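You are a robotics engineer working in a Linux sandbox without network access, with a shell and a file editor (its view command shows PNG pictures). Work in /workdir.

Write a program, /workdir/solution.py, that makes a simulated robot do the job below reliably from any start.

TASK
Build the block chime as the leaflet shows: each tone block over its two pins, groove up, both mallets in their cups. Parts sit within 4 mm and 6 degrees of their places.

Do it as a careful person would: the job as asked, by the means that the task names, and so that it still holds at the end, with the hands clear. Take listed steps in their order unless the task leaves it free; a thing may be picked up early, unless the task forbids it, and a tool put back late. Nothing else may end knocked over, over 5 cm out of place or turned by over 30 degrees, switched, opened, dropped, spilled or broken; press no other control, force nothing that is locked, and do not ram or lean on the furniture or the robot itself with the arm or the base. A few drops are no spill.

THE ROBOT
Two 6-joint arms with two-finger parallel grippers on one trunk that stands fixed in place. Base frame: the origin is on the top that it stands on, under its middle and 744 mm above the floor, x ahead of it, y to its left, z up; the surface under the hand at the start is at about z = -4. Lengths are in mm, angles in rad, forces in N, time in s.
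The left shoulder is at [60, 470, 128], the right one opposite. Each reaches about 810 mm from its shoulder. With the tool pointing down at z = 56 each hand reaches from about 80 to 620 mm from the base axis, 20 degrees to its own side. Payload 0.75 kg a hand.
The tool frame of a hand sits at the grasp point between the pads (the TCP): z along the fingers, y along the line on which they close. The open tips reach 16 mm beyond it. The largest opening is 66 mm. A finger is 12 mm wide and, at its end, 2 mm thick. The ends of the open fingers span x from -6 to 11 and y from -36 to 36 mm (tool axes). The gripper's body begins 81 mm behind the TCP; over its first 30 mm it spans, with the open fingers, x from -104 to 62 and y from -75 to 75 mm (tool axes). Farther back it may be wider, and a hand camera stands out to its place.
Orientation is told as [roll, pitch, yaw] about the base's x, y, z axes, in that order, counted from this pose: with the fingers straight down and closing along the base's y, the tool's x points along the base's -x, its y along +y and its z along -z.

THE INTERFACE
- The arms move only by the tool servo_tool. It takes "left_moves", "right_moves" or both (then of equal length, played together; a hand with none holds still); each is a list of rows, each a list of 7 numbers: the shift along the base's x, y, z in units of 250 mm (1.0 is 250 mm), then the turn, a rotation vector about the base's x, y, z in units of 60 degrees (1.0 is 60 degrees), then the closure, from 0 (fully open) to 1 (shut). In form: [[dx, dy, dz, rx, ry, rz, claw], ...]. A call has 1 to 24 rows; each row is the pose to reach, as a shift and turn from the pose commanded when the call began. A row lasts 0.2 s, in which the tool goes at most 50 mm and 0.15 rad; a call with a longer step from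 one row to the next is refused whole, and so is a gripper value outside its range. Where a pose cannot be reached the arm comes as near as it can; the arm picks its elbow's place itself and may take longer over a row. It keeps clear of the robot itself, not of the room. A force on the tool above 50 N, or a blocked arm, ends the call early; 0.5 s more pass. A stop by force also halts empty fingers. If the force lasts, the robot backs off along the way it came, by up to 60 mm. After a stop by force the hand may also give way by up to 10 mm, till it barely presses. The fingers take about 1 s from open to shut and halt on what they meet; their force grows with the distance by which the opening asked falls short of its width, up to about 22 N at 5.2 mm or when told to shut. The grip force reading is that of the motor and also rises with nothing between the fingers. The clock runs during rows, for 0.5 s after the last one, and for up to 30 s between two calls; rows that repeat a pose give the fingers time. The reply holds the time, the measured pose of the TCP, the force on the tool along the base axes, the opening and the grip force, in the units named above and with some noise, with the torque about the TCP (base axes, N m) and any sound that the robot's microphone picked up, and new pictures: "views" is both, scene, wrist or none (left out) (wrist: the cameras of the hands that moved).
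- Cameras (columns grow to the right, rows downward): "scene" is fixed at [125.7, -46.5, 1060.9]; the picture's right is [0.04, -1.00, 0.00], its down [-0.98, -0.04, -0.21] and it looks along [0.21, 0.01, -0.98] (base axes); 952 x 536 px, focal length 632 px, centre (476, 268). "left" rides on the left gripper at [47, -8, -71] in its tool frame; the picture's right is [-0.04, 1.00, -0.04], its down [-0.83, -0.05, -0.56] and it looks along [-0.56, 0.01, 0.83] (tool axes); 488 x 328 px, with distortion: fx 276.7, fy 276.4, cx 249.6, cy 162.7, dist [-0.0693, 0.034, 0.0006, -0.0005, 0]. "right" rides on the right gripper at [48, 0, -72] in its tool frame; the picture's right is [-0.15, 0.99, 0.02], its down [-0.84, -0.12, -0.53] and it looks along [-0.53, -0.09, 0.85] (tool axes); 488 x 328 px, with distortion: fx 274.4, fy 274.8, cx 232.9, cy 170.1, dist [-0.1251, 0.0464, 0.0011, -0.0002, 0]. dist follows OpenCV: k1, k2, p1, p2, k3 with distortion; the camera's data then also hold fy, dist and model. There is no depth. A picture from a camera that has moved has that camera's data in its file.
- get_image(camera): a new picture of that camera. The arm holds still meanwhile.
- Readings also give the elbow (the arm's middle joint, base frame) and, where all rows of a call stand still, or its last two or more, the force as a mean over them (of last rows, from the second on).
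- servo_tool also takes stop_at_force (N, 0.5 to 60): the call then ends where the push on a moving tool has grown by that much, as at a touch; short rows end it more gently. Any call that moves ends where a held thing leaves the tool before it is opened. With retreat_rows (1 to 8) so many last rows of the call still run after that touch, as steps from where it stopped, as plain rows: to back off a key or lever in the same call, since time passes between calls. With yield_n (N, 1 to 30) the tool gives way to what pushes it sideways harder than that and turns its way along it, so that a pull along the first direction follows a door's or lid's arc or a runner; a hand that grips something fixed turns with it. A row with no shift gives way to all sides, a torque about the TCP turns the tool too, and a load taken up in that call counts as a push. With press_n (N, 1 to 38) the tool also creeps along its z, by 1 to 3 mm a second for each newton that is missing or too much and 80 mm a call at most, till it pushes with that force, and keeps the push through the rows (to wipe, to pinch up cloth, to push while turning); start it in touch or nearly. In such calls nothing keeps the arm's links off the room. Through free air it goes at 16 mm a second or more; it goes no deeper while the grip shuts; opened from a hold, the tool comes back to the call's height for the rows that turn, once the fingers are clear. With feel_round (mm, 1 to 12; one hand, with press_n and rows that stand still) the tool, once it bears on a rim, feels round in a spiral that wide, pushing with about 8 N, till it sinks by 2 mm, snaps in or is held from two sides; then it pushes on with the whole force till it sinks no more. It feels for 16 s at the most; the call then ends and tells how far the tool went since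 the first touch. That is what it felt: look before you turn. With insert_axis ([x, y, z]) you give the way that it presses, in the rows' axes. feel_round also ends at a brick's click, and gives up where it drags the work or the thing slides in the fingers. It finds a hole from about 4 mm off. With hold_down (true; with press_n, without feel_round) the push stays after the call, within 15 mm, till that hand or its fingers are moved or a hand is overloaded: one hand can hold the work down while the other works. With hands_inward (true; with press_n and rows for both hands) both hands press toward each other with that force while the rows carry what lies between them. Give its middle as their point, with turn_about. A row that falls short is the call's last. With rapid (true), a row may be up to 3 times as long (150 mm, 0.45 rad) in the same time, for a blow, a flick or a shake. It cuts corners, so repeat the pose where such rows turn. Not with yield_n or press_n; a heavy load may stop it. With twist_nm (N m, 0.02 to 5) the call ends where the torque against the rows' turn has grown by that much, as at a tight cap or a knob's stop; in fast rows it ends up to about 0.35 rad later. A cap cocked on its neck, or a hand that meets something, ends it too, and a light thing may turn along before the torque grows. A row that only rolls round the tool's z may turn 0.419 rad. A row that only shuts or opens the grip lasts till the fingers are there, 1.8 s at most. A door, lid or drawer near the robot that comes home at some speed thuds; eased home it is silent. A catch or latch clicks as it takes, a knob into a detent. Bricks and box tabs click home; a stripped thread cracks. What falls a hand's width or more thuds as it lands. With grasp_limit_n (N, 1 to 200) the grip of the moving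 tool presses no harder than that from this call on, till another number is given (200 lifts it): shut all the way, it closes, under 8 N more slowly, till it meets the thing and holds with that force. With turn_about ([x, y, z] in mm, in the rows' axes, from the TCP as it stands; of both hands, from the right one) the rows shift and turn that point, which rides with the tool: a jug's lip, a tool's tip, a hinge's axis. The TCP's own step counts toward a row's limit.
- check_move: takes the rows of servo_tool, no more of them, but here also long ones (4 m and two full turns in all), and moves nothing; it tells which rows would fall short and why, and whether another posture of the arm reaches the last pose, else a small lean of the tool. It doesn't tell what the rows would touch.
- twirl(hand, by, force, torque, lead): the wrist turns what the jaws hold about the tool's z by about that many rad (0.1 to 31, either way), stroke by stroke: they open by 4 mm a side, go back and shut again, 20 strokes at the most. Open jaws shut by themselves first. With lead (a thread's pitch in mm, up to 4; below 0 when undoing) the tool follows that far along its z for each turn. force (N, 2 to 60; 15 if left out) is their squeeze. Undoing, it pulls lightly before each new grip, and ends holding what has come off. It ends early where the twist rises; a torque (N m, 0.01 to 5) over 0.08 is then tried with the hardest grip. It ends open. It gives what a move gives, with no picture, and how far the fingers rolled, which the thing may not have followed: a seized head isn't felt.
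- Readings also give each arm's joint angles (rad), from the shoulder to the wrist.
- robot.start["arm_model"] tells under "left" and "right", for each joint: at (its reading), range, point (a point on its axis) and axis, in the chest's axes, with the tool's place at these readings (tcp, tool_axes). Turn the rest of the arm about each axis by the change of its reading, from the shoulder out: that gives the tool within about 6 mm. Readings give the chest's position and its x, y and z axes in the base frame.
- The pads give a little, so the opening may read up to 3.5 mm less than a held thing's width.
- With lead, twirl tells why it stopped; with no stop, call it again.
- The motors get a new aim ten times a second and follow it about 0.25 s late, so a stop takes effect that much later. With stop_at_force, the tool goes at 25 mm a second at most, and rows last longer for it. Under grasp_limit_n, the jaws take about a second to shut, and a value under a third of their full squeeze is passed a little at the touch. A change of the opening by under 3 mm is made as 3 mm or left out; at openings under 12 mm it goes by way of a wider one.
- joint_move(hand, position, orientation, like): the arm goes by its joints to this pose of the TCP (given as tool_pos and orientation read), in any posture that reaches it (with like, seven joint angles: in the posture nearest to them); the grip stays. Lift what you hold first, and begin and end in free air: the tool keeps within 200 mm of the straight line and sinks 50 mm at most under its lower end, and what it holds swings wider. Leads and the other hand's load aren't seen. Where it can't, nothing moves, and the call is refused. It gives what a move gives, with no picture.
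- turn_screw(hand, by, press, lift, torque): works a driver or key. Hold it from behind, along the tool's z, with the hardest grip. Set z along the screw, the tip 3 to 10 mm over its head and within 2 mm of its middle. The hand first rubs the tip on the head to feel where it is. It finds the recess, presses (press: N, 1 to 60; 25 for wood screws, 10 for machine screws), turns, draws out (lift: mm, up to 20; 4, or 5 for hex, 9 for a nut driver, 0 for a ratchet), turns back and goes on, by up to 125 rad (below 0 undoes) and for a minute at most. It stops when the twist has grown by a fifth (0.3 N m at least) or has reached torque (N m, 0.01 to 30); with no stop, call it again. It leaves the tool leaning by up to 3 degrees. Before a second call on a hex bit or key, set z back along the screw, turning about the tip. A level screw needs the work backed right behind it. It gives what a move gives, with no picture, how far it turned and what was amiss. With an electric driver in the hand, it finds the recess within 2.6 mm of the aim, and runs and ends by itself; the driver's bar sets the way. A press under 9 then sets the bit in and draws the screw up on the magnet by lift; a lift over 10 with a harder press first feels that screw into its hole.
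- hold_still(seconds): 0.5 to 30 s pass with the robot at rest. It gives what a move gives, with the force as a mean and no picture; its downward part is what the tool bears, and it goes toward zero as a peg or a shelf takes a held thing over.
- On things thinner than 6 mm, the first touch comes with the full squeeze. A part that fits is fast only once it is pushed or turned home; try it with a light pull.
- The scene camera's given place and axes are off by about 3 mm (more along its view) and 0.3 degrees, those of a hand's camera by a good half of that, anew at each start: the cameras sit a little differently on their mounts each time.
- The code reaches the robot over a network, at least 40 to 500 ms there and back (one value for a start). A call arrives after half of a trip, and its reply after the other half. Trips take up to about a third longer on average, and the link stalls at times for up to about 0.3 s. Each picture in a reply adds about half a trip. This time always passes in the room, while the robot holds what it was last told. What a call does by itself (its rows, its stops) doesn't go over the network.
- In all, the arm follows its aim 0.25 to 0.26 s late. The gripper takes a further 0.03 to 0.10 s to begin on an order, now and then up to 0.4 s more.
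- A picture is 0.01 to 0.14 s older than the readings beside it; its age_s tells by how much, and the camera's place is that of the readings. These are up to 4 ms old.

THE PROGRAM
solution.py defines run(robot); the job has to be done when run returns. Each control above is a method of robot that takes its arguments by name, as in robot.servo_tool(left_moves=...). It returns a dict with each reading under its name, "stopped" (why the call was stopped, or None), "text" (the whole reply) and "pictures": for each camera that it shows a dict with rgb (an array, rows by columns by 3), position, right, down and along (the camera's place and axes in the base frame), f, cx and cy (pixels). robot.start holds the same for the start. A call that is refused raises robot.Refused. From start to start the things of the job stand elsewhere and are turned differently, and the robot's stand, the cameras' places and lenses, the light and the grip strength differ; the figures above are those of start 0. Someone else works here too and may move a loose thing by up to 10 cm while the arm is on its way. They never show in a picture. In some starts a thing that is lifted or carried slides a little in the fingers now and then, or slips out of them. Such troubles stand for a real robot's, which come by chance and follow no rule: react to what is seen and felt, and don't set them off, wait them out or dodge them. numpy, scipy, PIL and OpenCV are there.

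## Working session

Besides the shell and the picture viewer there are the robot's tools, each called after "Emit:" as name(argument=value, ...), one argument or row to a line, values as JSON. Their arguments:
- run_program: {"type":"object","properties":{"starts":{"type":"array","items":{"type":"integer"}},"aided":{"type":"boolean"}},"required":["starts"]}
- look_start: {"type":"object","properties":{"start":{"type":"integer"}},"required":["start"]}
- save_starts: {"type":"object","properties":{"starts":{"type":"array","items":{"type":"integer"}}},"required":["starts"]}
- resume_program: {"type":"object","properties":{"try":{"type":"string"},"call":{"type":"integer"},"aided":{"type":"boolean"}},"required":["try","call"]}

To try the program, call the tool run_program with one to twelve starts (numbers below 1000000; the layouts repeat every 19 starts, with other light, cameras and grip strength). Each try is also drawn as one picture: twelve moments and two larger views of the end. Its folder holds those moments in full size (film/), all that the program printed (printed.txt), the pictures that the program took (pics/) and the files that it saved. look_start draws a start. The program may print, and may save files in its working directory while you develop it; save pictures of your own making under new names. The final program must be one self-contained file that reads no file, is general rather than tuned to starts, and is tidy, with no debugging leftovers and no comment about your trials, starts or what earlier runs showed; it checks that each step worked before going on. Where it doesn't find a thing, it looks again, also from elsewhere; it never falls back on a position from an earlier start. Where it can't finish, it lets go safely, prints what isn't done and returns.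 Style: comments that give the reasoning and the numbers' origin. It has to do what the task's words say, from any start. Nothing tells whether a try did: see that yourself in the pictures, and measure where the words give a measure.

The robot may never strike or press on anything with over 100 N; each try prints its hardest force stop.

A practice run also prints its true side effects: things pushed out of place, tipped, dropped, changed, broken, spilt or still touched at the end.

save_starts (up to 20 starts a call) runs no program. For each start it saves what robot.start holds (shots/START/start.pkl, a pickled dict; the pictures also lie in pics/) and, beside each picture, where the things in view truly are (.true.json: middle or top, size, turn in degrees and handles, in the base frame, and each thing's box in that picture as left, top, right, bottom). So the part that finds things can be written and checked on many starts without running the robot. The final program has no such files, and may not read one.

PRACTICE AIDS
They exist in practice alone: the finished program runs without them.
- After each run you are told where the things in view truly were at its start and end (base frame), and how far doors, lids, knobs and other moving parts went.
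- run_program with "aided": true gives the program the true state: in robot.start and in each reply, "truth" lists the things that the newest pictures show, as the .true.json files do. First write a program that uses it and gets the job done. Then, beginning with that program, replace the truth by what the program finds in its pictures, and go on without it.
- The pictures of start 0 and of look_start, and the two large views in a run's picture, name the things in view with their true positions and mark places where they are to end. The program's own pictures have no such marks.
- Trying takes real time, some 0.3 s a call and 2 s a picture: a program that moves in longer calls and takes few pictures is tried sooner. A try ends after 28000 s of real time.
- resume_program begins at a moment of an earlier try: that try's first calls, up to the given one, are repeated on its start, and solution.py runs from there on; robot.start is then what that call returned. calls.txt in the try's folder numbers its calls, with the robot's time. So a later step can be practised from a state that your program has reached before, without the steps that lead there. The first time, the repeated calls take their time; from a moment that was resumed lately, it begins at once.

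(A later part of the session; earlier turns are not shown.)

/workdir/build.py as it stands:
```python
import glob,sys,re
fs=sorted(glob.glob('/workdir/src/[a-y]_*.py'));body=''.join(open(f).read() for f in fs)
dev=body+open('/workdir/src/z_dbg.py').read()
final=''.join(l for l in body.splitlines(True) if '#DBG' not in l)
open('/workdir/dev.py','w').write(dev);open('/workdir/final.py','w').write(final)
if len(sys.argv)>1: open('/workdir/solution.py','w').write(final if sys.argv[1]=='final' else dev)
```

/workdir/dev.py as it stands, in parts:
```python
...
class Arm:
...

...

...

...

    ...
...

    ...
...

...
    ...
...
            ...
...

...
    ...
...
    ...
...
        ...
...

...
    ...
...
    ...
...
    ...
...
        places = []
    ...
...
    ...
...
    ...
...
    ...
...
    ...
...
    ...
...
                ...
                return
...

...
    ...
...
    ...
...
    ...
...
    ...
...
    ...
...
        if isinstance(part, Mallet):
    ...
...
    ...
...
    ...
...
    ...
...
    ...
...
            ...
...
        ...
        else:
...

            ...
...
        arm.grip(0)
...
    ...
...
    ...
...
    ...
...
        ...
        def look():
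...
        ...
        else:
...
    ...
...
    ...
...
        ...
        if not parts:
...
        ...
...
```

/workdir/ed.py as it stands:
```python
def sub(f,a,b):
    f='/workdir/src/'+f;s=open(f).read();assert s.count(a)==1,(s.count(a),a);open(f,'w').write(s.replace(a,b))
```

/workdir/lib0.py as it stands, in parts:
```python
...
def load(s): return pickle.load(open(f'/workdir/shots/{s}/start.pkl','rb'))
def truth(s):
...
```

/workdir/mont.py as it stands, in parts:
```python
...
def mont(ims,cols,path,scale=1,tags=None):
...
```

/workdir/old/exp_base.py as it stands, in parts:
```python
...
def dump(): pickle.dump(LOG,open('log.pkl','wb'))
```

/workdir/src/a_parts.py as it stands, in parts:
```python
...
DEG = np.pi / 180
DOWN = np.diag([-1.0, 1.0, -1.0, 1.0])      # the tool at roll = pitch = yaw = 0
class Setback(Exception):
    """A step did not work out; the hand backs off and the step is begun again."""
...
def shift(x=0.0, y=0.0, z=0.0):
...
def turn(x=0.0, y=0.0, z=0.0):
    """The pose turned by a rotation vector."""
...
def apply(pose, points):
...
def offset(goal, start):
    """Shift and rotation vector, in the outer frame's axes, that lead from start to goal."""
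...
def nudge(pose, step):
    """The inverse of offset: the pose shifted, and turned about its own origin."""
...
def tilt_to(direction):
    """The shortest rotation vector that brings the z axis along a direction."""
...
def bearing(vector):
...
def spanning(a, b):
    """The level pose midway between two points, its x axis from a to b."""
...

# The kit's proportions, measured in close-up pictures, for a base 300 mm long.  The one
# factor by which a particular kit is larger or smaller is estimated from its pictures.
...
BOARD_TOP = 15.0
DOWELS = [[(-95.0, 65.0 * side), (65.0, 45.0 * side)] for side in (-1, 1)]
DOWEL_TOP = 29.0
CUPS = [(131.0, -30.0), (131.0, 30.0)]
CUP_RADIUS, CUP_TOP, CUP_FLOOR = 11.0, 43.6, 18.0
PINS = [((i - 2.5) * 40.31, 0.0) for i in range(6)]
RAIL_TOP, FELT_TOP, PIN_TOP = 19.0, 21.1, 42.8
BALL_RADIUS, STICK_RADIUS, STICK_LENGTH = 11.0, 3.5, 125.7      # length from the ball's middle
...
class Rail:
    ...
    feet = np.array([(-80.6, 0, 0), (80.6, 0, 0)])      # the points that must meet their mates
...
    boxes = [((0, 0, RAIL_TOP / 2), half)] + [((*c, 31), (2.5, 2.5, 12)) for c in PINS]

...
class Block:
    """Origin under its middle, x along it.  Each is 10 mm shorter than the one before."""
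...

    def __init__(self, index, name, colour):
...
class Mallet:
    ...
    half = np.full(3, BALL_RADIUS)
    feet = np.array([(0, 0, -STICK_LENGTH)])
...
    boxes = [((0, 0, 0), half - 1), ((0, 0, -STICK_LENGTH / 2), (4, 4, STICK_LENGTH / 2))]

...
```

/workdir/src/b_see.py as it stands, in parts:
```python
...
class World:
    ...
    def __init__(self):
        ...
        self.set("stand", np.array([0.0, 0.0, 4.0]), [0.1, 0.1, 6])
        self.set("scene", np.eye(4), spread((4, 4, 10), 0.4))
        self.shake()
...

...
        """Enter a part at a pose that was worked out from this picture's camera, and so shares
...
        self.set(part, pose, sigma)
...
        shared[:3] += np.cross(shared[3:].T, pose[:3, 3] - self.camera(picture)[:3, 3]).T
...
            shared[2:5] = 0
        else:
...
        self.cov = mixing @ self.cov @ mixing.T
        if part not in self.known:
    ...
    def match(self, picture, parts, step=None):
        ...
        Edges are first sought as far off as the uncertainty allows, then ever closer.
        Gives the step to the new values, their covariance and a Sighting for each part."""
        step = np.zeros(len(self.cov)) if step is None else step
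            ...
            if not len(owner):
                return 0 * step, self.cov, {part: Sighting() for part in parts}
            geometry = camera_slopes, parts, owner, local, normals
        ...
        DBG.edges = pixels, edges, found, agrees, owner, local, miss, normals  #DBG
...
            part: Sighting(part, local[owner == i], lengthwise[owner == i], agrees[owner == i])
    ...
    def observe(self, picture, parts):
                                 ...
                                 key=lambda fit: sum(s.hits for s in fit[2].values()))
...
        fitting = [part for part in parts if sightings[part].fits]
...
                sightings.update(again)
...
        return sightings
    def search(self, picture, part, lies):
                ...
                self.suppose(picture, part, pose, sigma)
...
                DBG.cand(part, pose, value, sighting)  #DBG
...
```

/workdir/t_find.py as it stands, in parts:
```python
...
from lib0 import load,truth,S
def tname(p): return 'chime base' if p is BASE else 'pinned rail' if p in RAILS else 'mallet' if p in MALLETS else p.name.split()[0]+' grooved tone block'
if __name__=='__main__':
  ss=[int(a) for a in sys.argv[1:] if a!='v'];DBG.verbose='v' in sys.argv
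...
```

```bash
cd /workdir && export OMP_NUM_THREADS=1 && python - <<'E'
from ed import sub
sub('b_see.py','spread((3, 3, 5), 0.3)','spread((4, 4, 10), 0.4)')
sub('b_see.py','Gives the new values, their covariance and','Gives the step to the new values, their covariance and')
sub('b_see.py','return self.value, self.cov, {part: Sighting()','return 0 * step, self.cov, {part: Sighting()')
sub('b_see.py','return value, (cov + cov.T) / 2, {','return step, (cov + cov.T) / 2, {')
sub('b_see.py','''        value, cov, sightings = result
        fitting = [part for part in parts if sightings[part].fits]
        if fitting and any(s.count and not s.fits for s in sightings.values()):
            step = np.zeros(len(self.cov))
            if picture.camera != "scene":
                key = picture.camera, "joints"
                step[self.rows[key]] = value[key] - self.value[key]
            value, cov, again = self.match(picture, fitting, step)
            sightings.update(again)
        if fitting:
            self.value, self.cov = value, cov''','''        step, cov, sightings = result
        fitting = [part for part in parts if sightings[part].fits]
        if any(sighting.confirmed for sighting in sightings.values()):
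            if any(sighting.count and not sighting.fits for sighting in sightings.values()):
                step, cov, again = self.match(picture, fitting, step)
                sightings.update(again)
            self.value, self.cov = self.stepped(step, self.rows), cov''')
sub('b_see.py','''                value, cov, sightings = self.match(picture, [part])
                sighting = sightings[part]''','''                step, cov, sightings = self.match(picture, [part])
                value, sighting = self.stepped(step, self.rows), sightings[part]''')
sub('b_see.py','''    def suppose(self, picture, part, pose, sigma, held=False):
        """Enter a part at a pose that was worked out from this picture's camera, and so shares
        the camera's errors: all of them if it is held, else those along the table."""
        shared = self.camera_slopes(picture)
        shared[:3] += np.cross(shared[3:].T, pose[:3, 3] - self.camera(picture)[:3, 3]).T
        if not held:
            shared[2:5] = 0
        self.set(part, pose, sigma)
        mixing = np.eye(len(self.cov))
        mixing[self.rows[part], :shared.shape[1]] += shared
''','''    def suppose(self, picture, part, pose, sigma, tool=None):
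        """Enter a part at a pose that was worked out from this picture's camera, and so shares
        the camera's errors: those along the table, or all of them if a tool holds it.  Then
        `sigma` is along that tool's axes."""
        self.set(part, pose, sigma)
        rows, mixing, shared = self.rows[part], np.eye(len(self.cov)), self.camera_slopes(picture)
        shared[:3] += np.cross(shared[3:].T, pose[:3, 3] - self.camera(picture)[:3, 3]).T
        if tool is None:
            shared[2:5] = 0
        else:
            mixing[np.ix_(rows, rows)] = np.kron(np.eye(2), tool[:3, :3])
        mixing[rows] += shared
''')
E
cat > src/c_arm.py <<'E'
# ---------------------------------------------------------------------------- the arms

FULL_OPENING = 66.0
FINGERTIP = 16.0        # beyond the tool's origin
# Friction: how far a command must lead each joint before it moves, shoulder to wrist.
PLAY = np.array([1.2, 13.0, 6.0, 2.5, 4.0, 1.5]) * 1e-3
# The joints' ranges less a margin, in the angles of Arm.tool_at; the elbow stays a little bent.
LOWEST = np.array([-2.95, -1.5, 0.3, -2.95, 0.3, -2.95])
HIGHEST = np.array([2.95, 1.38, 2.85, 2.95, 2.15, 2.95])


class Arm:
    """One arm.  Its methods take and give the tool's real pose: the readings, corrected by
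    the offsets of the joints and of the shoulder that the filter has learnt."""

    def __init__(self, robot, side, world):
        self.robot, self.side, self.world = robot, side, world
        model, chest = robot.start["arm_model"][side], np.array(robot.start["chest position"])
        self.shoulder, elbow, wrist = np.array(model["point"])[[1, 3, 5]] + chest
        tool = shift(*model["tcp"] + chest)
        tool[:3, :3] = np.array(model["tool_axes"]).T
        self.links = norm(elbow - self.shoulder), norm(wrist - elbow), norm(tool[:3, 3] - wrist)
        self.reading = self.joints_for(tool)
        self.command = self.tool_at(self.reading)
        self.given_mount = inv(self.command) @ Picture(side, robot.start["pictures"][side]).pose

        self.keys = [(side, "joints"), (side, "shoulder"), (side, "mount")]
        world.set(self.keys[0], np.zeros(6), np.array([1, 1, 1, 3, 3, 3]) * DEG)
        world.set(self.keys[1], np.zeros(3), [3, 3, 3])
        world.set(self.keys[2], self.given_mount, spread(2.5, 0.2))
        world.arms[side] = self

        self.sag, self.heading = np.zeros(6), np.zeros(6)
        self.gap = self.opening = FULL_OPENING      # as read, and as asked for
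        self.part = self.hold = None                # what it holds, and its pose in the tool
        self.calibrated = False

    def tool_at(self, joints):
        upper, fore, hand = self.links
        return (shift(*self.shoulder) @ turn(z=joints[0]) @ turn(y=joints[1]) @ shift(z=upper)
                @ turn(y=joints[2]) @ shift(z=fore)
                @ turn(z=joints[3]) @ turn(y=joints[4]) @ turn(z=joints[5]) @ shift(z=hand))

    def joints_for(self, tool):
        """The inverse of tool_at, elbow up.  Out of reach, the elbow comes out straight."""
        upper, fore, hand = self.links
        wrist = tool[:3, 3] - hand * tool[:3, 2] - self.shoulder
        elbow = np.arccos(np.clip((wrist @ wrist - upper**2 - fore**2) / (2 * upper * fore), -1, 1))
        lift = (np.arctan2(norm(wrist[:2]), wrist[2])
                - np.arctan2(fore * np.sin(elbow), upper + fore * np.cos(elbow)))
        rest = (turn(z=bearing(wrist)) @ turn(y=lift + elbow)).T @ tool
        return np.array([bearing(wrist), lift, elbow, bearing(rest[:, 2]),
                         np.arccos(np.clip(rest[2, 2], -1, 1)), np.arctan2(rest[2, 1], -rest[2, 0])])

    def pose(self, reading=None, value=None):
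        value = value or self.world.value
        joints = (self.reading if reading is None else reading) + value[self.side, "joints"]
        return shift(*value["stand"] + value[self.side, "shoulder"]) @ self.tool_at(joints)

    def reading_for(self, pose):
        value = self.world.value
        moved = shift(*-value["stand"] - value[self.side, "shoulder"]) @ pose
        return self.joints_for(moved) - value[self.side, "joints"]

    def camera(self, given, value):
        reading = self.joints_for(given @ inv(self.given_mount))
        return self.pose(reading, value) @ value[self.side, "mount"]

    def reaches(self, pose):
        joints = self.reading_for(pose)
        return bool(((joints > LOWEST) & (joints < HIGHEST)).all())

    def drawn_in(self, pose):
        """The pose, moved level towards the shoulder if it is beyond the arm's length."""
        inward = self.shoulder[:2] - pose[:2, 3]
        for _ in range(150):
            if self.reading_for(pose)[2] > LOWEST[2] - 0.08:
                break
            pose = shift(*3 * inward / norm(inward)) @ pose
        return pose

    def swing(self, start, goal):
        """Poses from start to goal, a row apart.  They go round the shoulder and count the
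        tool's yaw from the arm, so the wrist never winds through its stop."""
        def polar(pose):
            reach = pose[:3, 3] - self.shoulder
            local = turn(z=-bearing(reach)) @ pose @ DOWN
            tilt = tilt_to(local[:3, 2])
            return np.r_[bearing(reach), norm(reach[:2]), reach[2], tilt[:2],
                         bearing((turn(*-tilt) @ local)[:, 0])]

        a, b = polar(start), polar(goal)
        change = abs(b - a)
        length = norm([change[0] * max(a[1], b[1]), *change[1:3]])
        angle = abs((b - a)[[0, 5]].sum()) + norm(change[3:5])
        count = int(max(length / 26, angle / 0.1)) + 1      # well inside a row's limits
        return [shift(*self.shoulder) @ turn(z=p[0]) @ shift(p[1], 0, p[2]) @ turn(*p[3:5])
                @ turn(z=p[5]) @ DOWN for p in np.linspace(a, b, count + 1)[1:]]

    def rows(self, commands):
        units = np.repeat([250, 60 * DEG], 3)
        return {self.side + "_moves": [
            (offset(pose, self.command) / units).tolist() + [float(1 - self.opening / FULL_OPENING)]
            for pose in commands]}

    def send(self, commands):
        steps = [self.command]
        for pose in commands:
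            last, step = steps[-1], offset(pose, steps[-1])
            count = int(max(norm(step[:3]) / 48, norm(step[3:]) / 0.145)) + 1
            steps += [nudge(last, step * (i + 1) / count) for i in range(count)]
        for first in range(1, len(steps), 24):
            batch = steps[first:first + 24]
            reply = self.robot.servo_tool(**self.rows(batch))
            roll, pitch, yaw = reply[self.side + "_orientation"]
            tool = (shift(*reply[self.side + "_tool_pos"])
                    @ turn(z=yaw) @ turn(y=pitch) @ turn(x=roll) @ DOWN)
            self.reading, self.gap = self.joints_for(tool), reply[self.side + "_finger_gap"]
            self.command = tool if reply["stopped"] else batch[-1]
            self.force = np.array(reply[self.side + "_wrist_force"])  #DBG
            if reply["stopped"]:
                raise Setback(f"the {self.side} arm stopped: {reply['stopped']}")

    def follow(self, path, touching=False):
        """Move through these real poses, each joint commanded ahead by its play and its sag.
        In free air, what the arm then falls short by improves the figure for the sag."""
        commands, at = [], self.reading
        for pose in path:
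            aim = self.reading_for(pose)
            self.heading = np.where(abs(aim - at) > 7e-4, np.sign(aim - at), self.heading)
            commands.append(self.tool_at(aim + self.sag + PLAY * self.heading))
            at = aim
        DBG.before = self.reading  #DBG
        self.send(commands + commands[-1:])     # the extra row lets it come to rest
        DBG.moves.append((self.side, touching, DBG.before, at, self.sag.copy(), self.heading, self.reading, DBG.ncall))  #DBG
        if not touching:
            self.sag += 0.7 * (at - self.reading).clip(-0.02, 0.02)

    def move(self, goal, touching=False):
        """A short, direct move.  Gives what is left of it."""
        self.follow(self.swing(self.pose(), goal), touching)
        DBG.log('    move', 'T' if touching else '', DBG.P(goal @ DOWN), 'left', offset(goal, self.pose()) / spread(1, 1), 'F', self.force)  #DBG
        return offset(goal, self.pose())

    def grip(self, opening):
        self.opening = min(opening, FULL_OPENING)
        self.send([self.command] * 2)

    def allows(self, goal):
        """Whether the robot would take the tool there without fouling itself."""
        above = self.drawn_in(shift(z=200 - goal[2, 3]) @ goal)
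        path = self.swing(self.pose(), above)
        path = [self.drawn_in(pose) for pose in path[::len(path) // 12 + 1]] + [above, goal]
        reply = self.robot.check_move(**self.rows(self.tool_at(self.reading_for(p)) for p in path))
        DBG.log('   check', reply['text'][:300])  #DBG
        return "would fall short" not in reply["text"]

    def picture(self):
        picture = Picture(self.side, self.robot.get_image(camera=self.side)["pictures"][self.side])
        picture.mask_fingers(self.world.value[self.side, "mount"], self.gap)
        self.reading = self.joints_for(picture.pose @ inv(self.given_mount))
        # The errors change a little with posture and load, so the offsets may drift.
        self.world.loosen((self.side, "joints"), np.full(6, 0.01 * DEG))
        self.world.loosen((self.side, "shoulder"), np.full(3, 0.05))
        return picture


# -------------------------------------------------------------------------- clearances

def skin(middle, half, spacing=12):
    """Points on the surface of a box."""
    grid = np.array(list(itertools.product(
        *[np.linspace(-1, 1, int(2 * h / spacing) + 2) for h in half])))
    return middle + grid[abs(grid).max(1) == 1] * half


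# The gripper behind its fingers, in the tool's frame: slide, motor, front and rear camera.
GRIPPER = np.vstack([skin((0, 0, -80), (30, 75, 18)), skin((-4, 0, -150), (32, 38, 53)),
                     skin((-70, 0, -117), (38, 23, 23)), skin((54, 0, -80), (14, 15, 16))])


def finger_points(gap):
    """Points on both fingers, as cross-sections from the tip upwards."""
    sections = np.hstack([finger(gap, side) for side in (-1, 1)])
    sections = np.hstack([sections, sections[:, [0, 1, 4, 5]] * (0, 1, 1)])
    return np.vstack([np.linspace(a, b, 4, endpoint=False) for a, b in zip(sections, sections[1:])])


def clearance(points, boxes, limit=30.0):
    """The least distance of any point from any box; negative inside one."""
    least = limit
    low, high = points.min(0) - limit, points.max(0) + limit
    for pose, half in boxes:
        extent = abs(pose[:3, :3]) @ half
        if ((pose[:3, 3] + extent > low) & (pose[:3, 3] - extent < high)).all():
            beyond = abs((points - pose[:3, 3]) @ pose[:3, :3]) - half
            least = min(least, (norm(beyond.clip(0), axis=1) + beyond.max(1).clip(None, 0)).min())
    return least


E
cat > src/d_job.py <<'E'
# ----------------------------------------------------------------------------- the job

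CRUISE = 200.0      # height of an empty hand on long ways: over the mallets (155 mm at most)
CARRY = 75.0        # height of a carried part's foot: just over the pins of the built chime


class Builder:
    def __init__(self, robot):
        self.robot, self.world = robot, World()
        self.arms = [Arm(robot, side, self.world) for side in ("right", "left")]
        self.robot_boxes = [(shift(z=40), np.array([55, 55, 40])),      # the mast and its foot
                            (shift(z=300), np.array([30, 30, 300]))]
        self.robot_boxes += [(shift(*arm.shoulder[:2], 80), np.array([50, 50, 80]))
                             for arm in self.arms]
        self.leaflets = []
        self.doubted = set()        # parts that their latest picture did not bear out

    # ---- where things belong

    def point(self, part, x, y, z):
        return apply(self.world.value[part], np.array([x, y, z]) * self.world.scale)

    def seats(self, part):
        """The poses in which such a part is in place."""
        if isinstance(part, Rail):
            return [spanning(*[self.point(BASE, *c, BOARD_TOP) for c in pair]) for pair in DOWELS]
        if isinstance(part, Mallet):
            return [shift(*self.point(BASE, *c, CUP_FLOOR + STICK_LENGTH)) for c in CUPS]
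        # The rails have play on their dowels, so a block goes by where their pins really are.
        pins = [self.point(rail, *c, FELT_TOP) for rail in RAILS for c in PINS
                if rail in self.world.known]
        ends = [self.point(BASE, 40 * part.index - 115, y, BOARD_TOP + FELT_TOP)
                for y in part.feet[:, 0]]
        return [spanning(*[next((pin for pin in pins if norm(pin - end) < 5), end) for end in ends])]

    def sits_in(self, part, seat):
        """Whether the part was last seen there, well within the task's 4 mm and 6 degrees."""
        if part not in self.world.known or part in self.doubted:
            return False
        pose, feet = self.world.value[part], part.feet * self.world.scale
        miss = min(norm(apply(pose, feet) - apply(seat, feet[::way]), axis=1).max()
                   for way in (1, -1))
        return miss < (6 if isinstance(part, Mallet) else 3) and pose[2, 2] > np.cos(6 * DEG)

    def open_places(self):
        """The places still to fill, in the leaflet's order: the parts that would do, and the
        number of the seat.  Of two like seats the far one comes first, to work back from it."""
        places = []
        for group in [RAILS] + [[block] for block in BLOCKS] + [MALLETS]:
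            seats = self.seats(group[0])
            spare = [part for part in group if not any(self.sits_in(part, seat) for seat in seats)]
            for i in np.argsort([-norm(seat[:3, 3] - self.arms[0].shoulder) for seat in seats]):
                if not any(self.sits_in(part, seats[i]) for part in group):
                    places.append((spare, i))
        return places

    # ---- moving about

    def boxes(self, parts):
        scale = self.world.scale
        return [(self.world.value[part] @ shift(*np.multiply(middle, scale)),
                 np.multiply(half, scale)) for part in parts for middle, half in part.boxes]

    def obstacles(self, but=None):
        others = [part for part in self.world.known if part is not but]
        return self.robot_boxes + self.leaflets + self.boxes(others)

    def hull(self, arm):
        """Points on the hand and on what it holds, in the tool's frame."""
        points = [GRIPPER, *finger_points(max(arm.gap, arm.opening))]
        if arm.part:
            points += [apply(arm.hold, skin(*box) * self.world.scale) for box in arm.part.boxes]
        return np.vstack(points)

    def travel(self, arm, goal):
        """Go to a pose by the lowest and shortest way that keeps clear of everything known."""
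        start, hull, boxes = arm.pose(), self.hull(arm), self.obstacles(arm.part)
        ends = [(pose[:3, 3], clearance(apply(pose, hull), boxes)) for pose in (start, goal)]

        def spare_room(path):
            # 12 mm are wanted, or less close to an end that is itself in a tight spot.
            return min(clearance(apply(pose, hull), boxes)
                       - min([12] + [room - 1 + 0.05 * norm(pose[:2, 3] - at[:2]) for at, room in ends])
                       for pose in path)

        def routes():
            floor = max(start[2, 3], goal[2, 3])
            if norm(offset(goal, start)[:2]) < 120:
                yield [goal]
            else:
                hanging = goal[2, 3] - apply(goal, hull)[:, 2].min()
                floor = max(floor, CARRY + hanging if arm.part else CRUISE)
            for rise, detour in itertools.product((0, 25, 60, 100, 150), (0, -50, 50, -100, 100)):
                up, over = (arm.drawn_in(shift(z=floor + rise - pose[2, 3]) @ pose)
                            for pose in (start, goal))
                crossing = arm.swing(up, over)
                middle = [shift(x=detour) @ crossing[len(crossing) // 2]] if detour else []
                yield [up, *middle, over, goal]

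        best = None
        for corners in routes():
            path = []
            for a, b in zip([start] + corners, corners):    # a pause keeps each corner square
                path += [arm.drawn_in(pose) for pose in arm.swing(a, b) + [b]]
            room = spare_room(path)
            if best is None or room > best[0] + 1:
                best = room, path
                DBG.route = len(corners), corners[0][2, 3]  #DBG
            if room >= 0:
                break
        DBG.log('  travel', arm.side, DBG.P(goal @ DOWN), 'room', best[0], 'ends', ends[0][1], ends[1][1], *DBG.route)  #DBG
        arm.follow(best[1])

    def stand_off(self, arm, pose, back, up):
        """Go above and behind a tool pose, from where the camera sees what is at that pose."""
        hull, boxes = self.hull(arm), self.obstacles(arm.part)
        behind = pose[:2, 0] / norm(pose[:2, 0])
        options = [arm.drawn_in(shift(*behind * back * share, up + rise) @ pose)
                   for rise in (0, 30, 60, 100) for share in (1, 0.5, 0)]
        self.travel(arm, max(options, key=lambda option: (
            arm.reaches(option), clearance(apply(option, hull), boxes, 14))))

    def park(self, arm):
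        """High up on the arm's own side, out of the other arm's way and the scene camera's."""
        spot = shift(330, 500, 280) if arm.side == "left" else shift(280, -680, 280) @ turn(z=-0.7)
        if norm(offset(spot @ DOWN, arm.pose())[:3]) > 30:
            arm.opening = FULL_OPENING
            self.travel(arm, spot @ DOWN)

    # ---- looking

    def note(self, sightings):
        self.doubted |= {part for part, sighting in sightings.items() if sighting.refuted}
        self.doubted -= {part for part, sighting in sightings.items() if sighting.confirmed}
        return {part for part, sighting in sightings.items() if sighting.confirmed}

    def look(self, arm):
        """Take a picture with a hand and learn from it, also how its load sits in the fingers.
        Gives the picture and the parts that it bears out."""
        world, picture = self.world, arm.picture()
        world.shake()
        if arm.part:
            self.find_in_hand(arm, picture)
        sightings = world.observe(picture, list(world.known))
        if arm.part:
            DBG.old = arm.hold  #DBG
            arm.hold = (world.value[arm.side, "mount"] @ inv(world.camera(picture))
                        @ world.value[arm.part])
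        DBG.look(self, arm, picture, sightings)  #DBG
        return picture, self.note(sightings)

    def find_in_hand(self, arm, picture):
        """The pads fix the load sideways, but it may slide or swivel between them."""
        world, part, tool = self.world, arm.part, arm.pose()
        sigma = spread((3, 1, 3), 2 if isinstance(part, Mallet) else (0.5, 2, 1))
        slides = itertools.product((0, -12, 12), (0, 8), np.array([0, -8, 8, -18, 18]) * DEG)
        for x, z, swivel in sorted(slides, key=np.count_nonzero):
            world.suppose(picture, part, tool @ shift(x, 0, z) @ turn(y=swivel) @ arm.hold,
                          sigma, tool)
            sighting = world.match(picture, [part])[2][part]
            if sighting.confirmed and sighting.share > 0.6:
                return
            DBG.log('   in hand?', x, z, swivel, DBG.S(sighting))  #DBG
        raise Setback(f"the {part.name} is not seen in the fingers")

    def overview(self):
        """Park the arms and learn from the scene camera."""
        for arm in self.arms:
            self.park(arm)
        picture = Picture("scene", self.robot.get_image(camera="scene")["pictures"]["scene"])
        self.world.shake()
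        sightings = self.world.observe(picture, list(self.world.known))
        DBG.look(self, None, picture, sightings)  #DBG
        self.note(sightings)
        return picture

    def missing(self, parts):
        return [part for part in parts if part in self.doubted or part not in self.world.known]

    def seek(self, picture, parts):
        """Search a picture for those of the parts that are not where they were thought to be."""
        for part in self.missing(parts):
            if self.world.search(picture, part, [usual_lie(part, self.world.scale)]):
                self.doubted.discard(part)

    def gaze(self, arm, x, y, yaw=0.0, height=220.0, lean=(0.0, 0.0)):
        """Look down on a spot of the table; the yaw counts from the arm's direction."""
        arm.opening = FULL_OPENING
        heading = bearing(np.array([x, y]) - arm.shoulder[:2]) + yaw
        self.stand_off(arm, shift(x, y) @ turn(z=heading) @ turn(*lean) @ shift(z=height) @ DOWN,
                       0.3 * height, 0)
        return self.look(arm)[0]

    def calibrate(self, arm, part):
        """Views of one part from several sides show how far the arm's readings are off."""
        if not arm.calibrated:
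            x, y = self.world.value[part][:2, 3]
            for yaw, height, lean in [(0, 230, (0, 0)), (-1.1, 200, (0.3, 0)),
                                      (0, 180, (0, -0.35)), (1.1, 200, (-0.3, 0))]:
                self.seek(self.gaze(arm, x, y, yaw, height, lean), [part])
            arm.calibrated = True

    def survey(self, parts):
        """Find these parts: with the scene camera, then with the hands' cameras, first where
        they were last seen and then all over the table."""
        picture = self.overview()
        self.leaflets = self.leaflets or find_leaflets(picture, self.world.camera(picture))
        self.seek(picture, PARTS)
        spots = [self.world.value[part][:2, 3] for part in self.missing(parts)
                 if part in self.world.value]
        spots += [(x, y) for y in (-130, -300, -470, 40, 210) for x in (330, 500, 160)]
        for x, y in spots:
            if not self.missing(parts):
                break
            arm, other = self.arms if y < 0 else self.arms[::-1]
            if norm((x, y) - arm.shoulder[:2]) > 120:
                self.park(other)
                self.seek(self.gaze(arm, x, y), parts)

    # ---- planning

    def grasps(self, part):
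        """Ways to hold a part: what each costs, and the tool's pose in the part's frame.
        A lean adds reach; a grip off the middle gets round a neighbour."""
        if isinstance(part, Mallet):
            return [(abs(lean) / 8, turn(z=yaw * DEG) @ turn(y=lean * DEG) @ DOWN @ shift(-1, 0, -3))
                    for yaw in range(0, 360, 30) for lean in (0, -10, 10, 20)]
        half = part.half[0] * self.world.scale
        # Leaning forward, the camera loses sight of a block's far hole.
        leans = (0, -10, 10, -18, 18, 25) if isinstance(part, Rail) else (0, -10, 8, -18, -26)
        return [(abs(lean) / 8 + 10 * abs(along),
                 turn(z=way) @ shift(along * half, 0, 4 + abs(lean) / 10) @ turn(y=lean * DEG)
                 @ DOWN @ shift(z=-FINGERTIP))
                for way in (0, np.pi) for lean in leans for along in (0, -0.33, 0.33, -0.66, 0.66)]

    def awkwardness(self, arm, tool, gap, lift, boxes):
        """The cost of working at a tool pose; infinite where the hand cannot."""
        raised = shift(z=lift) @ tool
        if not (arm.reaches(tool) and arm.reaches(raised)):
            return np.inf
        fingers = apply(tool, finger_points(gap))
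        body = clearance(np.vstack([apply(tool, GRIPPER), *fingers[4:]]), boxes, 15)
        tips = clearance(np.vstack(fingers[:4]), boxes, 3)
        joints = arm.reading_for(raised)
        return (np.inf if body < 3 else (15 - body) / 2 + 2 * (3 - tips)
                + 8 * max(0, 0.55 - joints[2]) + 0.2 * abs(joints[5]))

    def plan(self, arms, part, pose, goal):
        """The best way to take a part from a pose to a goal: cost, arm, grasp, opening, and
        the goal turned as it suits.  None if there is none."""
        scale, boxes = self.world.scale, self.obstacles(part)
        width, lift = 2 * part.half[1] * scale, part.depth * scale + 10
        turns = range(0, 360, 30 if isinstance(part, Mallet) else 180)
        goals = [goal @ turn(z=angle * DEG) for angle in turns]
        picks = [(cost + tight + self.awkwardness(arm, pose @ grasp, width + spare, lift, boxes),
                  arm, grasp, width + spare) for arm in arms for cost, grasp in self.grasps(part)
                 for spare, tight in ((14, 0), (7, 1))]
        best = None
        for cost, arm, grasp, opening in sorted(picks, key=lambda pick: pick[0]):
            bound = best[0] if best else np.inf
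            if cost >= bound:
                break
            costs = [cost + self.awkwardness(arm, g @ grasp, width + 7, lift, boxes) for g in goals]
            near_robot = clearance(apply(pose @ grasp, GRIPPER), self.robot_boxes, 70) < 70
            if min(costs) < bound and (not near_robot or arm.allows(pose @ grasp)):
                best = min(costs), arm, grasp, opening, goals[np.argmin(costs)]
        return best

    def free_spots(self, picture, part, arms):
        """Poses on bare table, best first, where these arms all reach a bar."""
        view, shown, corner = picture.top_view(self.world.camera(picture), 0)
        view = cv2.GaussianBlur(view, (0, 0), 1)
        odd = view - np.median(view[shown], axis=0)
        rough = cv2.morphologyEx(view, cv2.MORPH_GRADIENT, np.ones((3, 3))).max(2) > 0.12
        cluttered = rough | ~shown | (abs(odd).max(2) > 0.45)
        room = skin((0, 0, 10), (part.half[0] * self.world.scale + 15, 40, 1), 6)
        boxes, spots = self.obstacles(part), []
        for x, y, yaw in itertools.product(range(120, 440, 20), range(-360, 200, 20), range(6)):
            stretch = sum(max(0, abs(norm((x, y) - arm.shoulder[:2]) - 400) - 130) for arm in arms)
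            if stretch < 90:
                pose = shift(x, y) @ turn(z=yaw * np.pi / 6)
                points = apply(pose, room)
                cells = ((points[:, :2] - corner) / CELL).astype(int)
                column, row = cells.clip(0, np.array(shown.shape[::-1]) - 1).T
                spots.append((300 * cluttered[row, column].mean() + stretch / 3
                              + max(0, 220 - norm((x, y))) / 5 - clearance(points, boxes, 20), pose))
        return [pose for _, pose in sorted(spots, key=lambda spot: spot[0])]

    # ---- handling

    def settle(self, arm, goal, probes, tolerance):
        """Repeat a short move till these points of the tool's frame are where they should be."""
        for _ in range(6):
            miss = apply(goal, probes) - apply(arm.pose(), probes)
            if norm(miss[:, :2], axis=1).max() < tolerance and abs(miss[:, 2]).max() < 1.5:
                return True
            arm.move(goal)
        return False

    def pick(self, arm, part, goal):
        """Take hold of a part and lift it.  Gives the goal, turned to suit the grasp."""
        world = self.world
        for other in self.arms:
            if other is not arm:
                self.park(other)
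        self.calibrate(arm, part)

        # It may be moved while the hand is on its way: look from afar, then from close by.
        for _ in range(4):
            plan = not self.missing([part]) and self.plan([arm], part, world.value[part], goal)
            if not plan:
                raise Setback(f"the {part.name} is not where the {arm.side} hand can take it")
            _, _, grasp, opening, turned_goal = plan
            DBG.log('PICK', part.name, arm.side, DBG.P(world.value[part]), 'cost', plan[0], 'grasp', DBG.P(grasp @ DOWN), 'open', opening)  #DBG
            arm.opening = FULL_OPENING
            self.stand_off(arm, world.value[part] @ grasp, 50, 40 if part in MALLETS else 120)
            picture, seen = self.look(arm)
            if part in seen:
                arm.opening = opening
                self.travel(arm, shift(z=32) @ world.value[part] @ grasp)
                picture, seen = self.look(arm)
                if part in seen:
                    break
            self.doubted.add(part)
            self.seek(self.gaze(arm, *world.value[part][:2, 3]), [part])
        else:
            raise Setback(f"the {part.name} is not seen clearly enough to take it")

        tool = world.value[part] @ grasp
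        self.settle(arm, shift(z=20) @ tool, [(-30, 0, FINGERTIP), (30, 0, FINGERTIP)], 1.2)
        for height in (7, 0):
            if arm.move(shift(z=height) @ tool, touching=True)[2] < -4.5:
                raise Setback(f"a finger met something beside the {part.name}")
        arm.grip(0)
        if abs(arm.gap - 2 * part.half[1] * world.scale) > 4:
            raise Setback(f"the fingers did not close on the {part.name}")
        arm.part, arm.hold = part, inv(arm.pose()) @ world.value[part]
        DBG.log('  gap', arm.gap, 2 * part.half[1] * world.scale)  #DBG
        arm.move(shift(z=part.depth * world.scale + 10) @ tool)
        self.look(arm)
        return turned_goal

    def release(self, arm):
        """Open just enough not to push a neighbour, and rise clear."""
        part, tool = arm.part, arm.pose()
        arm.part = None
        self.world.loosen(part, spread((1.5, 1.5, 2), 2 if part in MALLETS else 1))
        self.world.value[part] = tool @ arm.hold
        arm.grip(arm.gap + 8)
        arm.follow([arm.drawn_in(shift(z=height) @ tool) for height in (8, 16, 28, 45)])

    def check(self, arm, part, tool):
        """Look at a part that was let go at this tool pose."""
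        arm.opening = FULL_OPENING
        self.doubted.add(part)
        for back, up in ((20, 60), (70, 60)) if part in MALLETS else ((50, 110), (-10, 90)):
            self.stand_off(arm, tool, back, up)
            self.look(arm)

    def lay_down(self, arm, spot):
        part = arm.part
        self.travel(arm, shift(z=35) @ spot @ inv(arm.hold))
        self.look(arm)
        tool = spot @ inv(arm.hold)
        for height in (24, 15, 7, -0.5):
            if arm.move(shift(z=height) @ tool, touching=height < 20)[2] < -5:
                break       # it rests on something
        self.release(arm)
        self.check(arm, part, tool)

    def fit(self, arm, number, planned):
        """Lower the held part into its seat, and let go once it is seen to be in."""
        world, part = self.world, arm.part
        depth, feet = part.depth * world.scale, part.feet * world.scale

        def seat():
            pose = self.seats(part)[number]
            angle = offset(planned, pose)[5]
            return pose @ turn(z=angle if part in MALLETS else np.pi * round(angle / np.pi))

        def tool(height):
            return shift(z=height) @ seat() @ inv(arm.hold)

        def look():
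            """Where the part's feet are, counted from their seats."""
            self.look(arm)
            if BASE in self.doubted:
                raise Setback("the base has moved")
            miss = apply(world.value[part], feet) - apply(seat(), feet)
            DBG.log('   feet', (miss - (0, 0, depth)).ravel())  #DBG
            return miss

        self.stand_off(arm, tool(depth), 30 if part in MALLETS else 70, 35)
        look()
        self.travel(arm, tool(depth + 14))
        look()
        # Should it not go in where it seems right, try a millimetre to each side.
        for aside in [(0, 0), (0, 0), (1, 0), (-1, 0), (0, 1), (0, -1)]:
            trial = shift(*seat()[:2, :2] @ aside)
            for _ in range(3):
                self.settle(arm, trial @ tool(depth + 3), apply(arm.hold, feet), 0.55)
                if norm(look()[:, :2] - trial[:2, 3], axis=1).max() < 0.8:
                    break
            # The arm gives way by 1 mm for 4 N, so this presses gently if it finds no hole.
            arm.follow([trial @ tool(depth + height) for height in (1, -1, -3, -6)], touching=True)
            DBG.log('  probe F', arm.force)  #DBG
            self.jostle(part)
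            if look()[:, 2].max() < depth - 3:
                break
            DBG.log('MISSED', part.name)  #DBG
            arm.move(shift(z=14) @ arm.pose())
            look()
        else:
            raise Setback(f"the {part.name} does not go in")
        for height in (depth / 2 - 3, 0):
            if arm.move(tool(height), touching=True)[2] < -4:
                break
        self.jostle(part)
        let_go = arm.pose()
        self.release(arm)
        self.check(arm, part, let_go)
        DBG.log('PLACED', part.name, DBG.P(world.value[part]), (apply(world.value[part], feet) - apply(seat(), feet)).ravel(), self.sits_in(part, seat()))  #DBG

    def jostle(self, part):
        """After a touch the base may have slid, and what sits on it have shifted in its play."""
        built = [other for other in PARTS[1:] if other is not part
                 and any(self.sits_in(other, seat) for seat in self.seats(other))]
        self.world.loosen_together([BASE] + built, 0.7, 0.2)
        for other in built:
            self.world.loosen(other, spread((0.3, 0.3, 0.05), (0.1, 0.02, 0.15)))

    def install(self, parts, number):
        """Bring one of these parts to that seat, by way of the table if no one grasp will do."""
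        world = self.world
        if self.missing([BASE]) or self.missing(parts) == parts:
            self.survey([BASE] + parts)
        if not self.missing([BASE]):
            self.calibrate(self.arms[0], BASE)
        parts = [part for part in parts if not self.missing([part, BASE])]
        if not parts:
            raise Setback("the part or the base was not found")
        goal = self.seats(parts[0])[number]
        plans = [(self.plan(self.arms, part, world.value[part], goal), part) for part in parts]
        plan, part = min(plans, key=lambda entry: entry[0][0] if entry[0] else np.inf)
        if not plan or plan[0] > 9:
            # Take it to a spot from which it is easier.
            for spot in self.free_spots(self.overview(), part, self.arms)[:12]:
                onward = self.plan(self.arms, part, spot, goal)
                worthwhile = onward and (not plan or onward[0] < plan[0] - 2)
                first = worthwhile and self.plan(self.arms, part, world.value[part], spot)
                if first:
                    DBG.log('RELAY', part.name, DBG.P(spot), plan and plan[0], first[0], onward[0])  #DBG
                    self.lay_down(first[1], self.pick(first[1], part, spot))
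                    plan = onward
                    break
        if not plan:
            raise Setback(f"no hand can bring the {part.name} to its place")
        self.fit(plan[1], number, self.pick(plan[1], part, goal))

    def build(self):
        self.survey(PARTS)
        for _ in range(12):
            places = self.open_places()
            if not places:
                break
            self.install(*places[0])


def run(robot):
    Builder(robot).build()
E
cat >> src/z_dbg.py <<'E'
    moves = []
    @staticmethod
    def look(b, arm, pic, sg):
        w = b.world
        s = ' '.join(f"{p.name.replace('first ','1').replace('second ','2')[:3]}:{DBG.S(x)}" for p, x in sg.items() if x.count)
        if arm and arm.part: DBG.log('  look', s, 'hold', DBG.P(DOWN @ arm.hold), 'd', offset(arm.hold, DBG.old) / spread(1, 1))
        else: DBG.log('  look', pic.camera, s, f's {w.scale:.4f}', *([w.value[arm.side, 'joints'] / DEG] if arm else []))
        if DBG.hook: DBG.hook(b, arm, pic, sg)

class Recorder:
    def __init__(s, robot): s.robot = robot; s.start = robot.start; s.Refused = robot.Refused; s.calls = []
    def __getattr__(s, name):
        def call(**kw):
            DBG.ncall += 1
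            try: r = getattr(s.robot, name)(**kw)
            except s.Refused as e: s.calls.append((name, kw, str(e))); raise
            s.calls.append((name, kw, r)); return r
        return call
_run = run
def run(robot):
    rec = Recorder(robot); t0 = time.time()
    try: _run(rec)
    except Exception: DBG.log('CRASH', traceback.format_exc()[-700:])
    DBG.log('END calls', DBG.ncall, 'pics', sum(c[0] == 'get_image' for c in rec.calls), 'real s', time.time() - t0, 'cpu', time.process_time())
    open('log.txt', 'w').write('\n'.join(DBG.lines) + '\n')
    def pack(r):
        if not isinstance(r, dict) or not r.get('pictures'): return r
        return dict(r, pictures={k: dict(p, rgb=cv2.imencode('.png', p['rgb'])[1]) for k, p in r['pictures'].items()})
    pickle.dump((robot.start, [(n, k, pack(r)) for n, k, r in rec.calls], DBG.moves), open('rec.pkl', 'wb'))
    print(DBG.lines[-1])
E
python - <<'E'
from ed import sub
sub('a_parts.py','''    boxes = [((0, 0, RAIL_TOP / 2), half)]''','''    depth = DOWEL_TOP - BOARD_TOP                       # how far it sinks from there
    boxes = [((0, 0, RAIL_TOP / 2), half)]''')
sub('a_parts.py','''than the one before."""
''','''than the one before."""
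    depth = PIN_TOP - FELT_TOP
''')
sub('a_parts.py','''    feet = np.array([(0, 0, -STICK_LENGTH)])
''','''    feet = np.array([(0, 0, -STICK_LENGTH)])
    depth = CUP_TOP - CUP_FLOOR
''')
E
cat > t_plan.py <<'E'
import sys,time
from dev import *
from lib0 import load,truth,S
from t_find import tname
class R:
    Refused=KeyError
    def check_move(s,**k): return dict(text='')
def setup(s):
    r=R();r.start=load(s);b=Builder(r);w=b.world;tr=truth(s)
    for k in (s+19,s-19):
        try: tr+=[t for t in truth(k) if not any(t['name']==u['name'] and norm(np.subtract(t['centre'][:2],u['centre'][:2]))<20 for u in tr)]
        except Exception: pass
    sc=[t for t in tr if t['name']=='chime base'][0]['size'][0]/299.3;w.value['scale'][0]=sc
    for p in PARTS:
        ts=[t for t in tr if t['name']==tname(p)]
        if not ts: print('no',p.name);continue
        t=ts[0];tr.remove(t);lie,h,sg=usual_lie(p,sc);w.set(p,shift(*t['centre'][:2])@turn(z=t['yaw']*DEG)@lie,sg);w.known.append(p)
    for t in tr:
        if t['name']=='leaflet':
            W=t['size'][0];half=np.array([.39*W,W/2+5,40]);b.leaflets.append((shift(*t['centre'][:2])@turn(z=(t['yaw']+90)*DEG)@shift(-t['size'][1]/2)@turn(y=-55*DEG)@shift(half[0],0,-40),half))
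    return b
if __name__=='__main__':
  for s in [int(a) for a in sys.argv[1:]] or S:
   for flip in (0,1):
    b=setup(s);w=b.world;out=[];t0=time.time()
    if flip: w.value[BASE]=w.value[BASE]@turn(z=np.pi)
    while b.open_places():
        parts,n=b.open_places()[0];goal=b.seats(parts[0])[n]
        plan,p=min([(b.plan(b.arms,p,w.value[p],goal),p) for p in parts],key=lambda e:e[0][0] if e[0] else 1e9)
        f=lambda pl:f"{pl[1].side[0]}{pl[0]:.0f}" if pl else 'X'
        o=f(plan)
        if not plan or plan[0]>9:
            spot=shift(250,0);o+='>'+f(b.plan(b.arms,p,w.value[p],shift(z=30)@spot))+f(b.plan(b.arms,p,shift(z=30)@spot,goal))
        out.append(o.ljust(8));w.value[p]=goal
    print(str(s).rjust(2),flip,' '.join(out),f'{time.time()-t0:.0f}s')
E
python build.py dev && python t_plan.py
```

```text
 0 0 r2       r0       r3       l12>l1r2 r0       X>l0r0   r0       X>l0r0   r0       r0       2s
 0 1 r0       r0       r0       r14>l1r0 r0       X>l0r0   r0       l11>l0r2 X>r0l4   r4       2s
 2 0 r0       r0       r0       r0       r0       r0       r0       r8       r0       r0       1s
 2 1 r0       r0       r0       r0       r0       r0       r0       r8       r0       r0       1s
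 3 0 r0       r0       r2       l3       r0       r14>l10r0 r0       r3       r0       r0       1s
 3 1 r0       r0       r0       X>l1r0   r0       r14>l7r0 r0       l2       r3       r2       2s
 4 0 r0       r0       r2       r0       r0       X>l0r0   r0       X>l0r0   r0       r0       2s
 4 1 r0       r0       r0       r0       r0       X>l0r0   r0       l7       X>r0l3   r3       2s
 5 0 r0       r0       r4       r13>l2r0 r0       r2       r1       X>l0r0   r0       r0       1s
 5 1 r0       r0       r3       r16>l2r0 r0       r2       r0       X>l0r0   r1       r0       2s
 6 0 r0       r0       r10>r10r1 r14>l1r0 r0       r1       r0       X>l12r0  r0       r0       2s
 6 1 r0       r0       r10>r11r0 r14>l1r0 r0       r1       r0       l16>l12r0 r3       r1       2s
 7 0 r0       r0       r0       l8       r0       X>l0r0   r0       r0       r0       r0       1s
 7 1 r0       r0       r0       X>l0r0   r0       X>l0r0   r0       r0       r3       r1       2s
 8 0 r0       r0       r1       r2       r0       r15>l0r0 r0       X>l0r0   r0       r0       2s
 8 1 r0       r0       r0       r2       r0       r15>l0r0 r0       l5       r3       r1       1s
 9 0 r0       r0       r0       X>l0r0   r0       X>l0r0   r0       l3       X>r0l1   r2       2s
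 9 1 r0       r0       r2       l2       r0       X>l2r1   r0       X>l3r1   r0       r0       2s
10 0 r0       r0       r2       r1       r0       r0       r0       X>l0r0   r0       r0       1s
10 1 r0       r0       r0       r1       r0       r0       r0       l10>l0r0 X>r0l5   r3       2s
11 0 r0       r0       r0       r0       r0       r2       r1       X>l0r0   r0       r0       1s
11 1 r0       r0       r0       r0       r0       r2       r1       X>l0r0   r1       r0       1s
12 0 r0       r0       r6       l12>l0r0 r0       r2       r1       r3       r0       r0       1s
12 1 r0       r0       r0       X>l0r0   r0       r2       r1       r3       X>r0l3   r3       2s
13 0 r0       r0       r1       l12>l0r0 r0       r12>l0r0 r0       X>l0r0   r0       r0       2s
13 1 r0       r0       r0       X>l0r0   r0       r12>l0r0 r0       l7       X>r0l3   r2       2s
14 0 r0       r0       r0       X>l1r0   r0       r0       r7       r12>l1r0 r0       r0       2s
14 1 r0       r0       r0       X>l1r0   r0       r0       r7       r12>l1r0 r1       r0       2s
15 0 r0       r0       r0       X>Xr0    r1       r0       r0       X>l0r0   r0       r0       1s
15 1 r0       r0       r0       X>Xr0    r1       r0       r0       X>l0r0   r1       r0       1s
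16 0 r0       r0       r0       r5       r0       r4       r0       X>l0r0   r1       r0       1s
16 1 r0       r0       r0       r5       r0       r4       r0       X>l0r0   r0       r0       1s
17 0 r0       r0       r1       l12>l0r0 r1       X>l0r0   r0       X>l6r0   r0       r0       2s
17 1 r0       r0       r0       X>l0r0   r0       X>l0r0   r0       l11>l6r0 r3       r1       2s
18 0 r0       r0       r1       X>l0r0   r0       r14>l0r0 X>Xr0    X>l0r0   r0       r0       2s
18 1 r0       r0       r0       X>l0r0   r0       r14>l0r0 X>Xr0    l14>l0r0 r3       r1       2s
19 0 r2       r0       r3       l12>l1r2 r0       X>l0r0   r0       X>l0r0   r0       r0       2s
19 1 r0       r0       r0       r14>l1r0 r0       X>l0r0   r0       l11>l0r2 X>r0l4   r4       2s
```

```bash
cd /workdir && export OMP_NUM_THREADS=1 && cat > t1.py <<'E'
from t_plan import *
from mont import mont
for s,i in ((15,1),(18,4),(6,5),(6,0),(3,3),(14,4)):
    b=setup(s);w=b.world;print(s,DBG.P(w.value[BLOCKS[i]]),[w.value[m][:2,3] for m in MALLETS],[(p[:2,3].round(),h.round()) for p,h in b.leaflets])
mont([load(s)['pictures']['scene']['rgb'] for s in (34,37,25,22)],2,'v/m1.png',1,(34,37,25,22))
E
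python t1.py
```

```text
15 (551.0,68.0,0.0 y-153.0 t0.0) [array([ 296., -403.]), array([ 299., -466.])] [(array([ 694., -203.]), array([156., 205.,  40.]))]
18 (180.0,-412.0,0.0 y-85.0 t0.0) [array([ 252., -334.]), array([ 252., -401.])] [(array([674., -95.]), array([156., 206.,  40.]))]
6 (576.0,202.0,0.0 y34.0 t0.0) [array([ 283., -346.]), array([ 285., -407.])] [(array([683., -83.]), array([170., 223.,  40.]))]
6 (355.0,-386.0,0.0 y-104.0 t0.0) [array([ 283., -346.]), array([ 285., -407.])] [(array([683., -83.]), array([170., 223.,  40.]))]
3 (501.0,-14.0,0.0 y96.0 t0.0) [array([ 249., -336.]), array([ 250., -403.])] [(array([ 668., -126.]), array([168., 220.,  40.]))]
14 (99.0,-339.0,0.0 y-169.0 t0.0) [array([ 224., -371.]), array([ 223., -439.])] [(array([ 648., -159.]), array([167., 220.,  40.]))]
```

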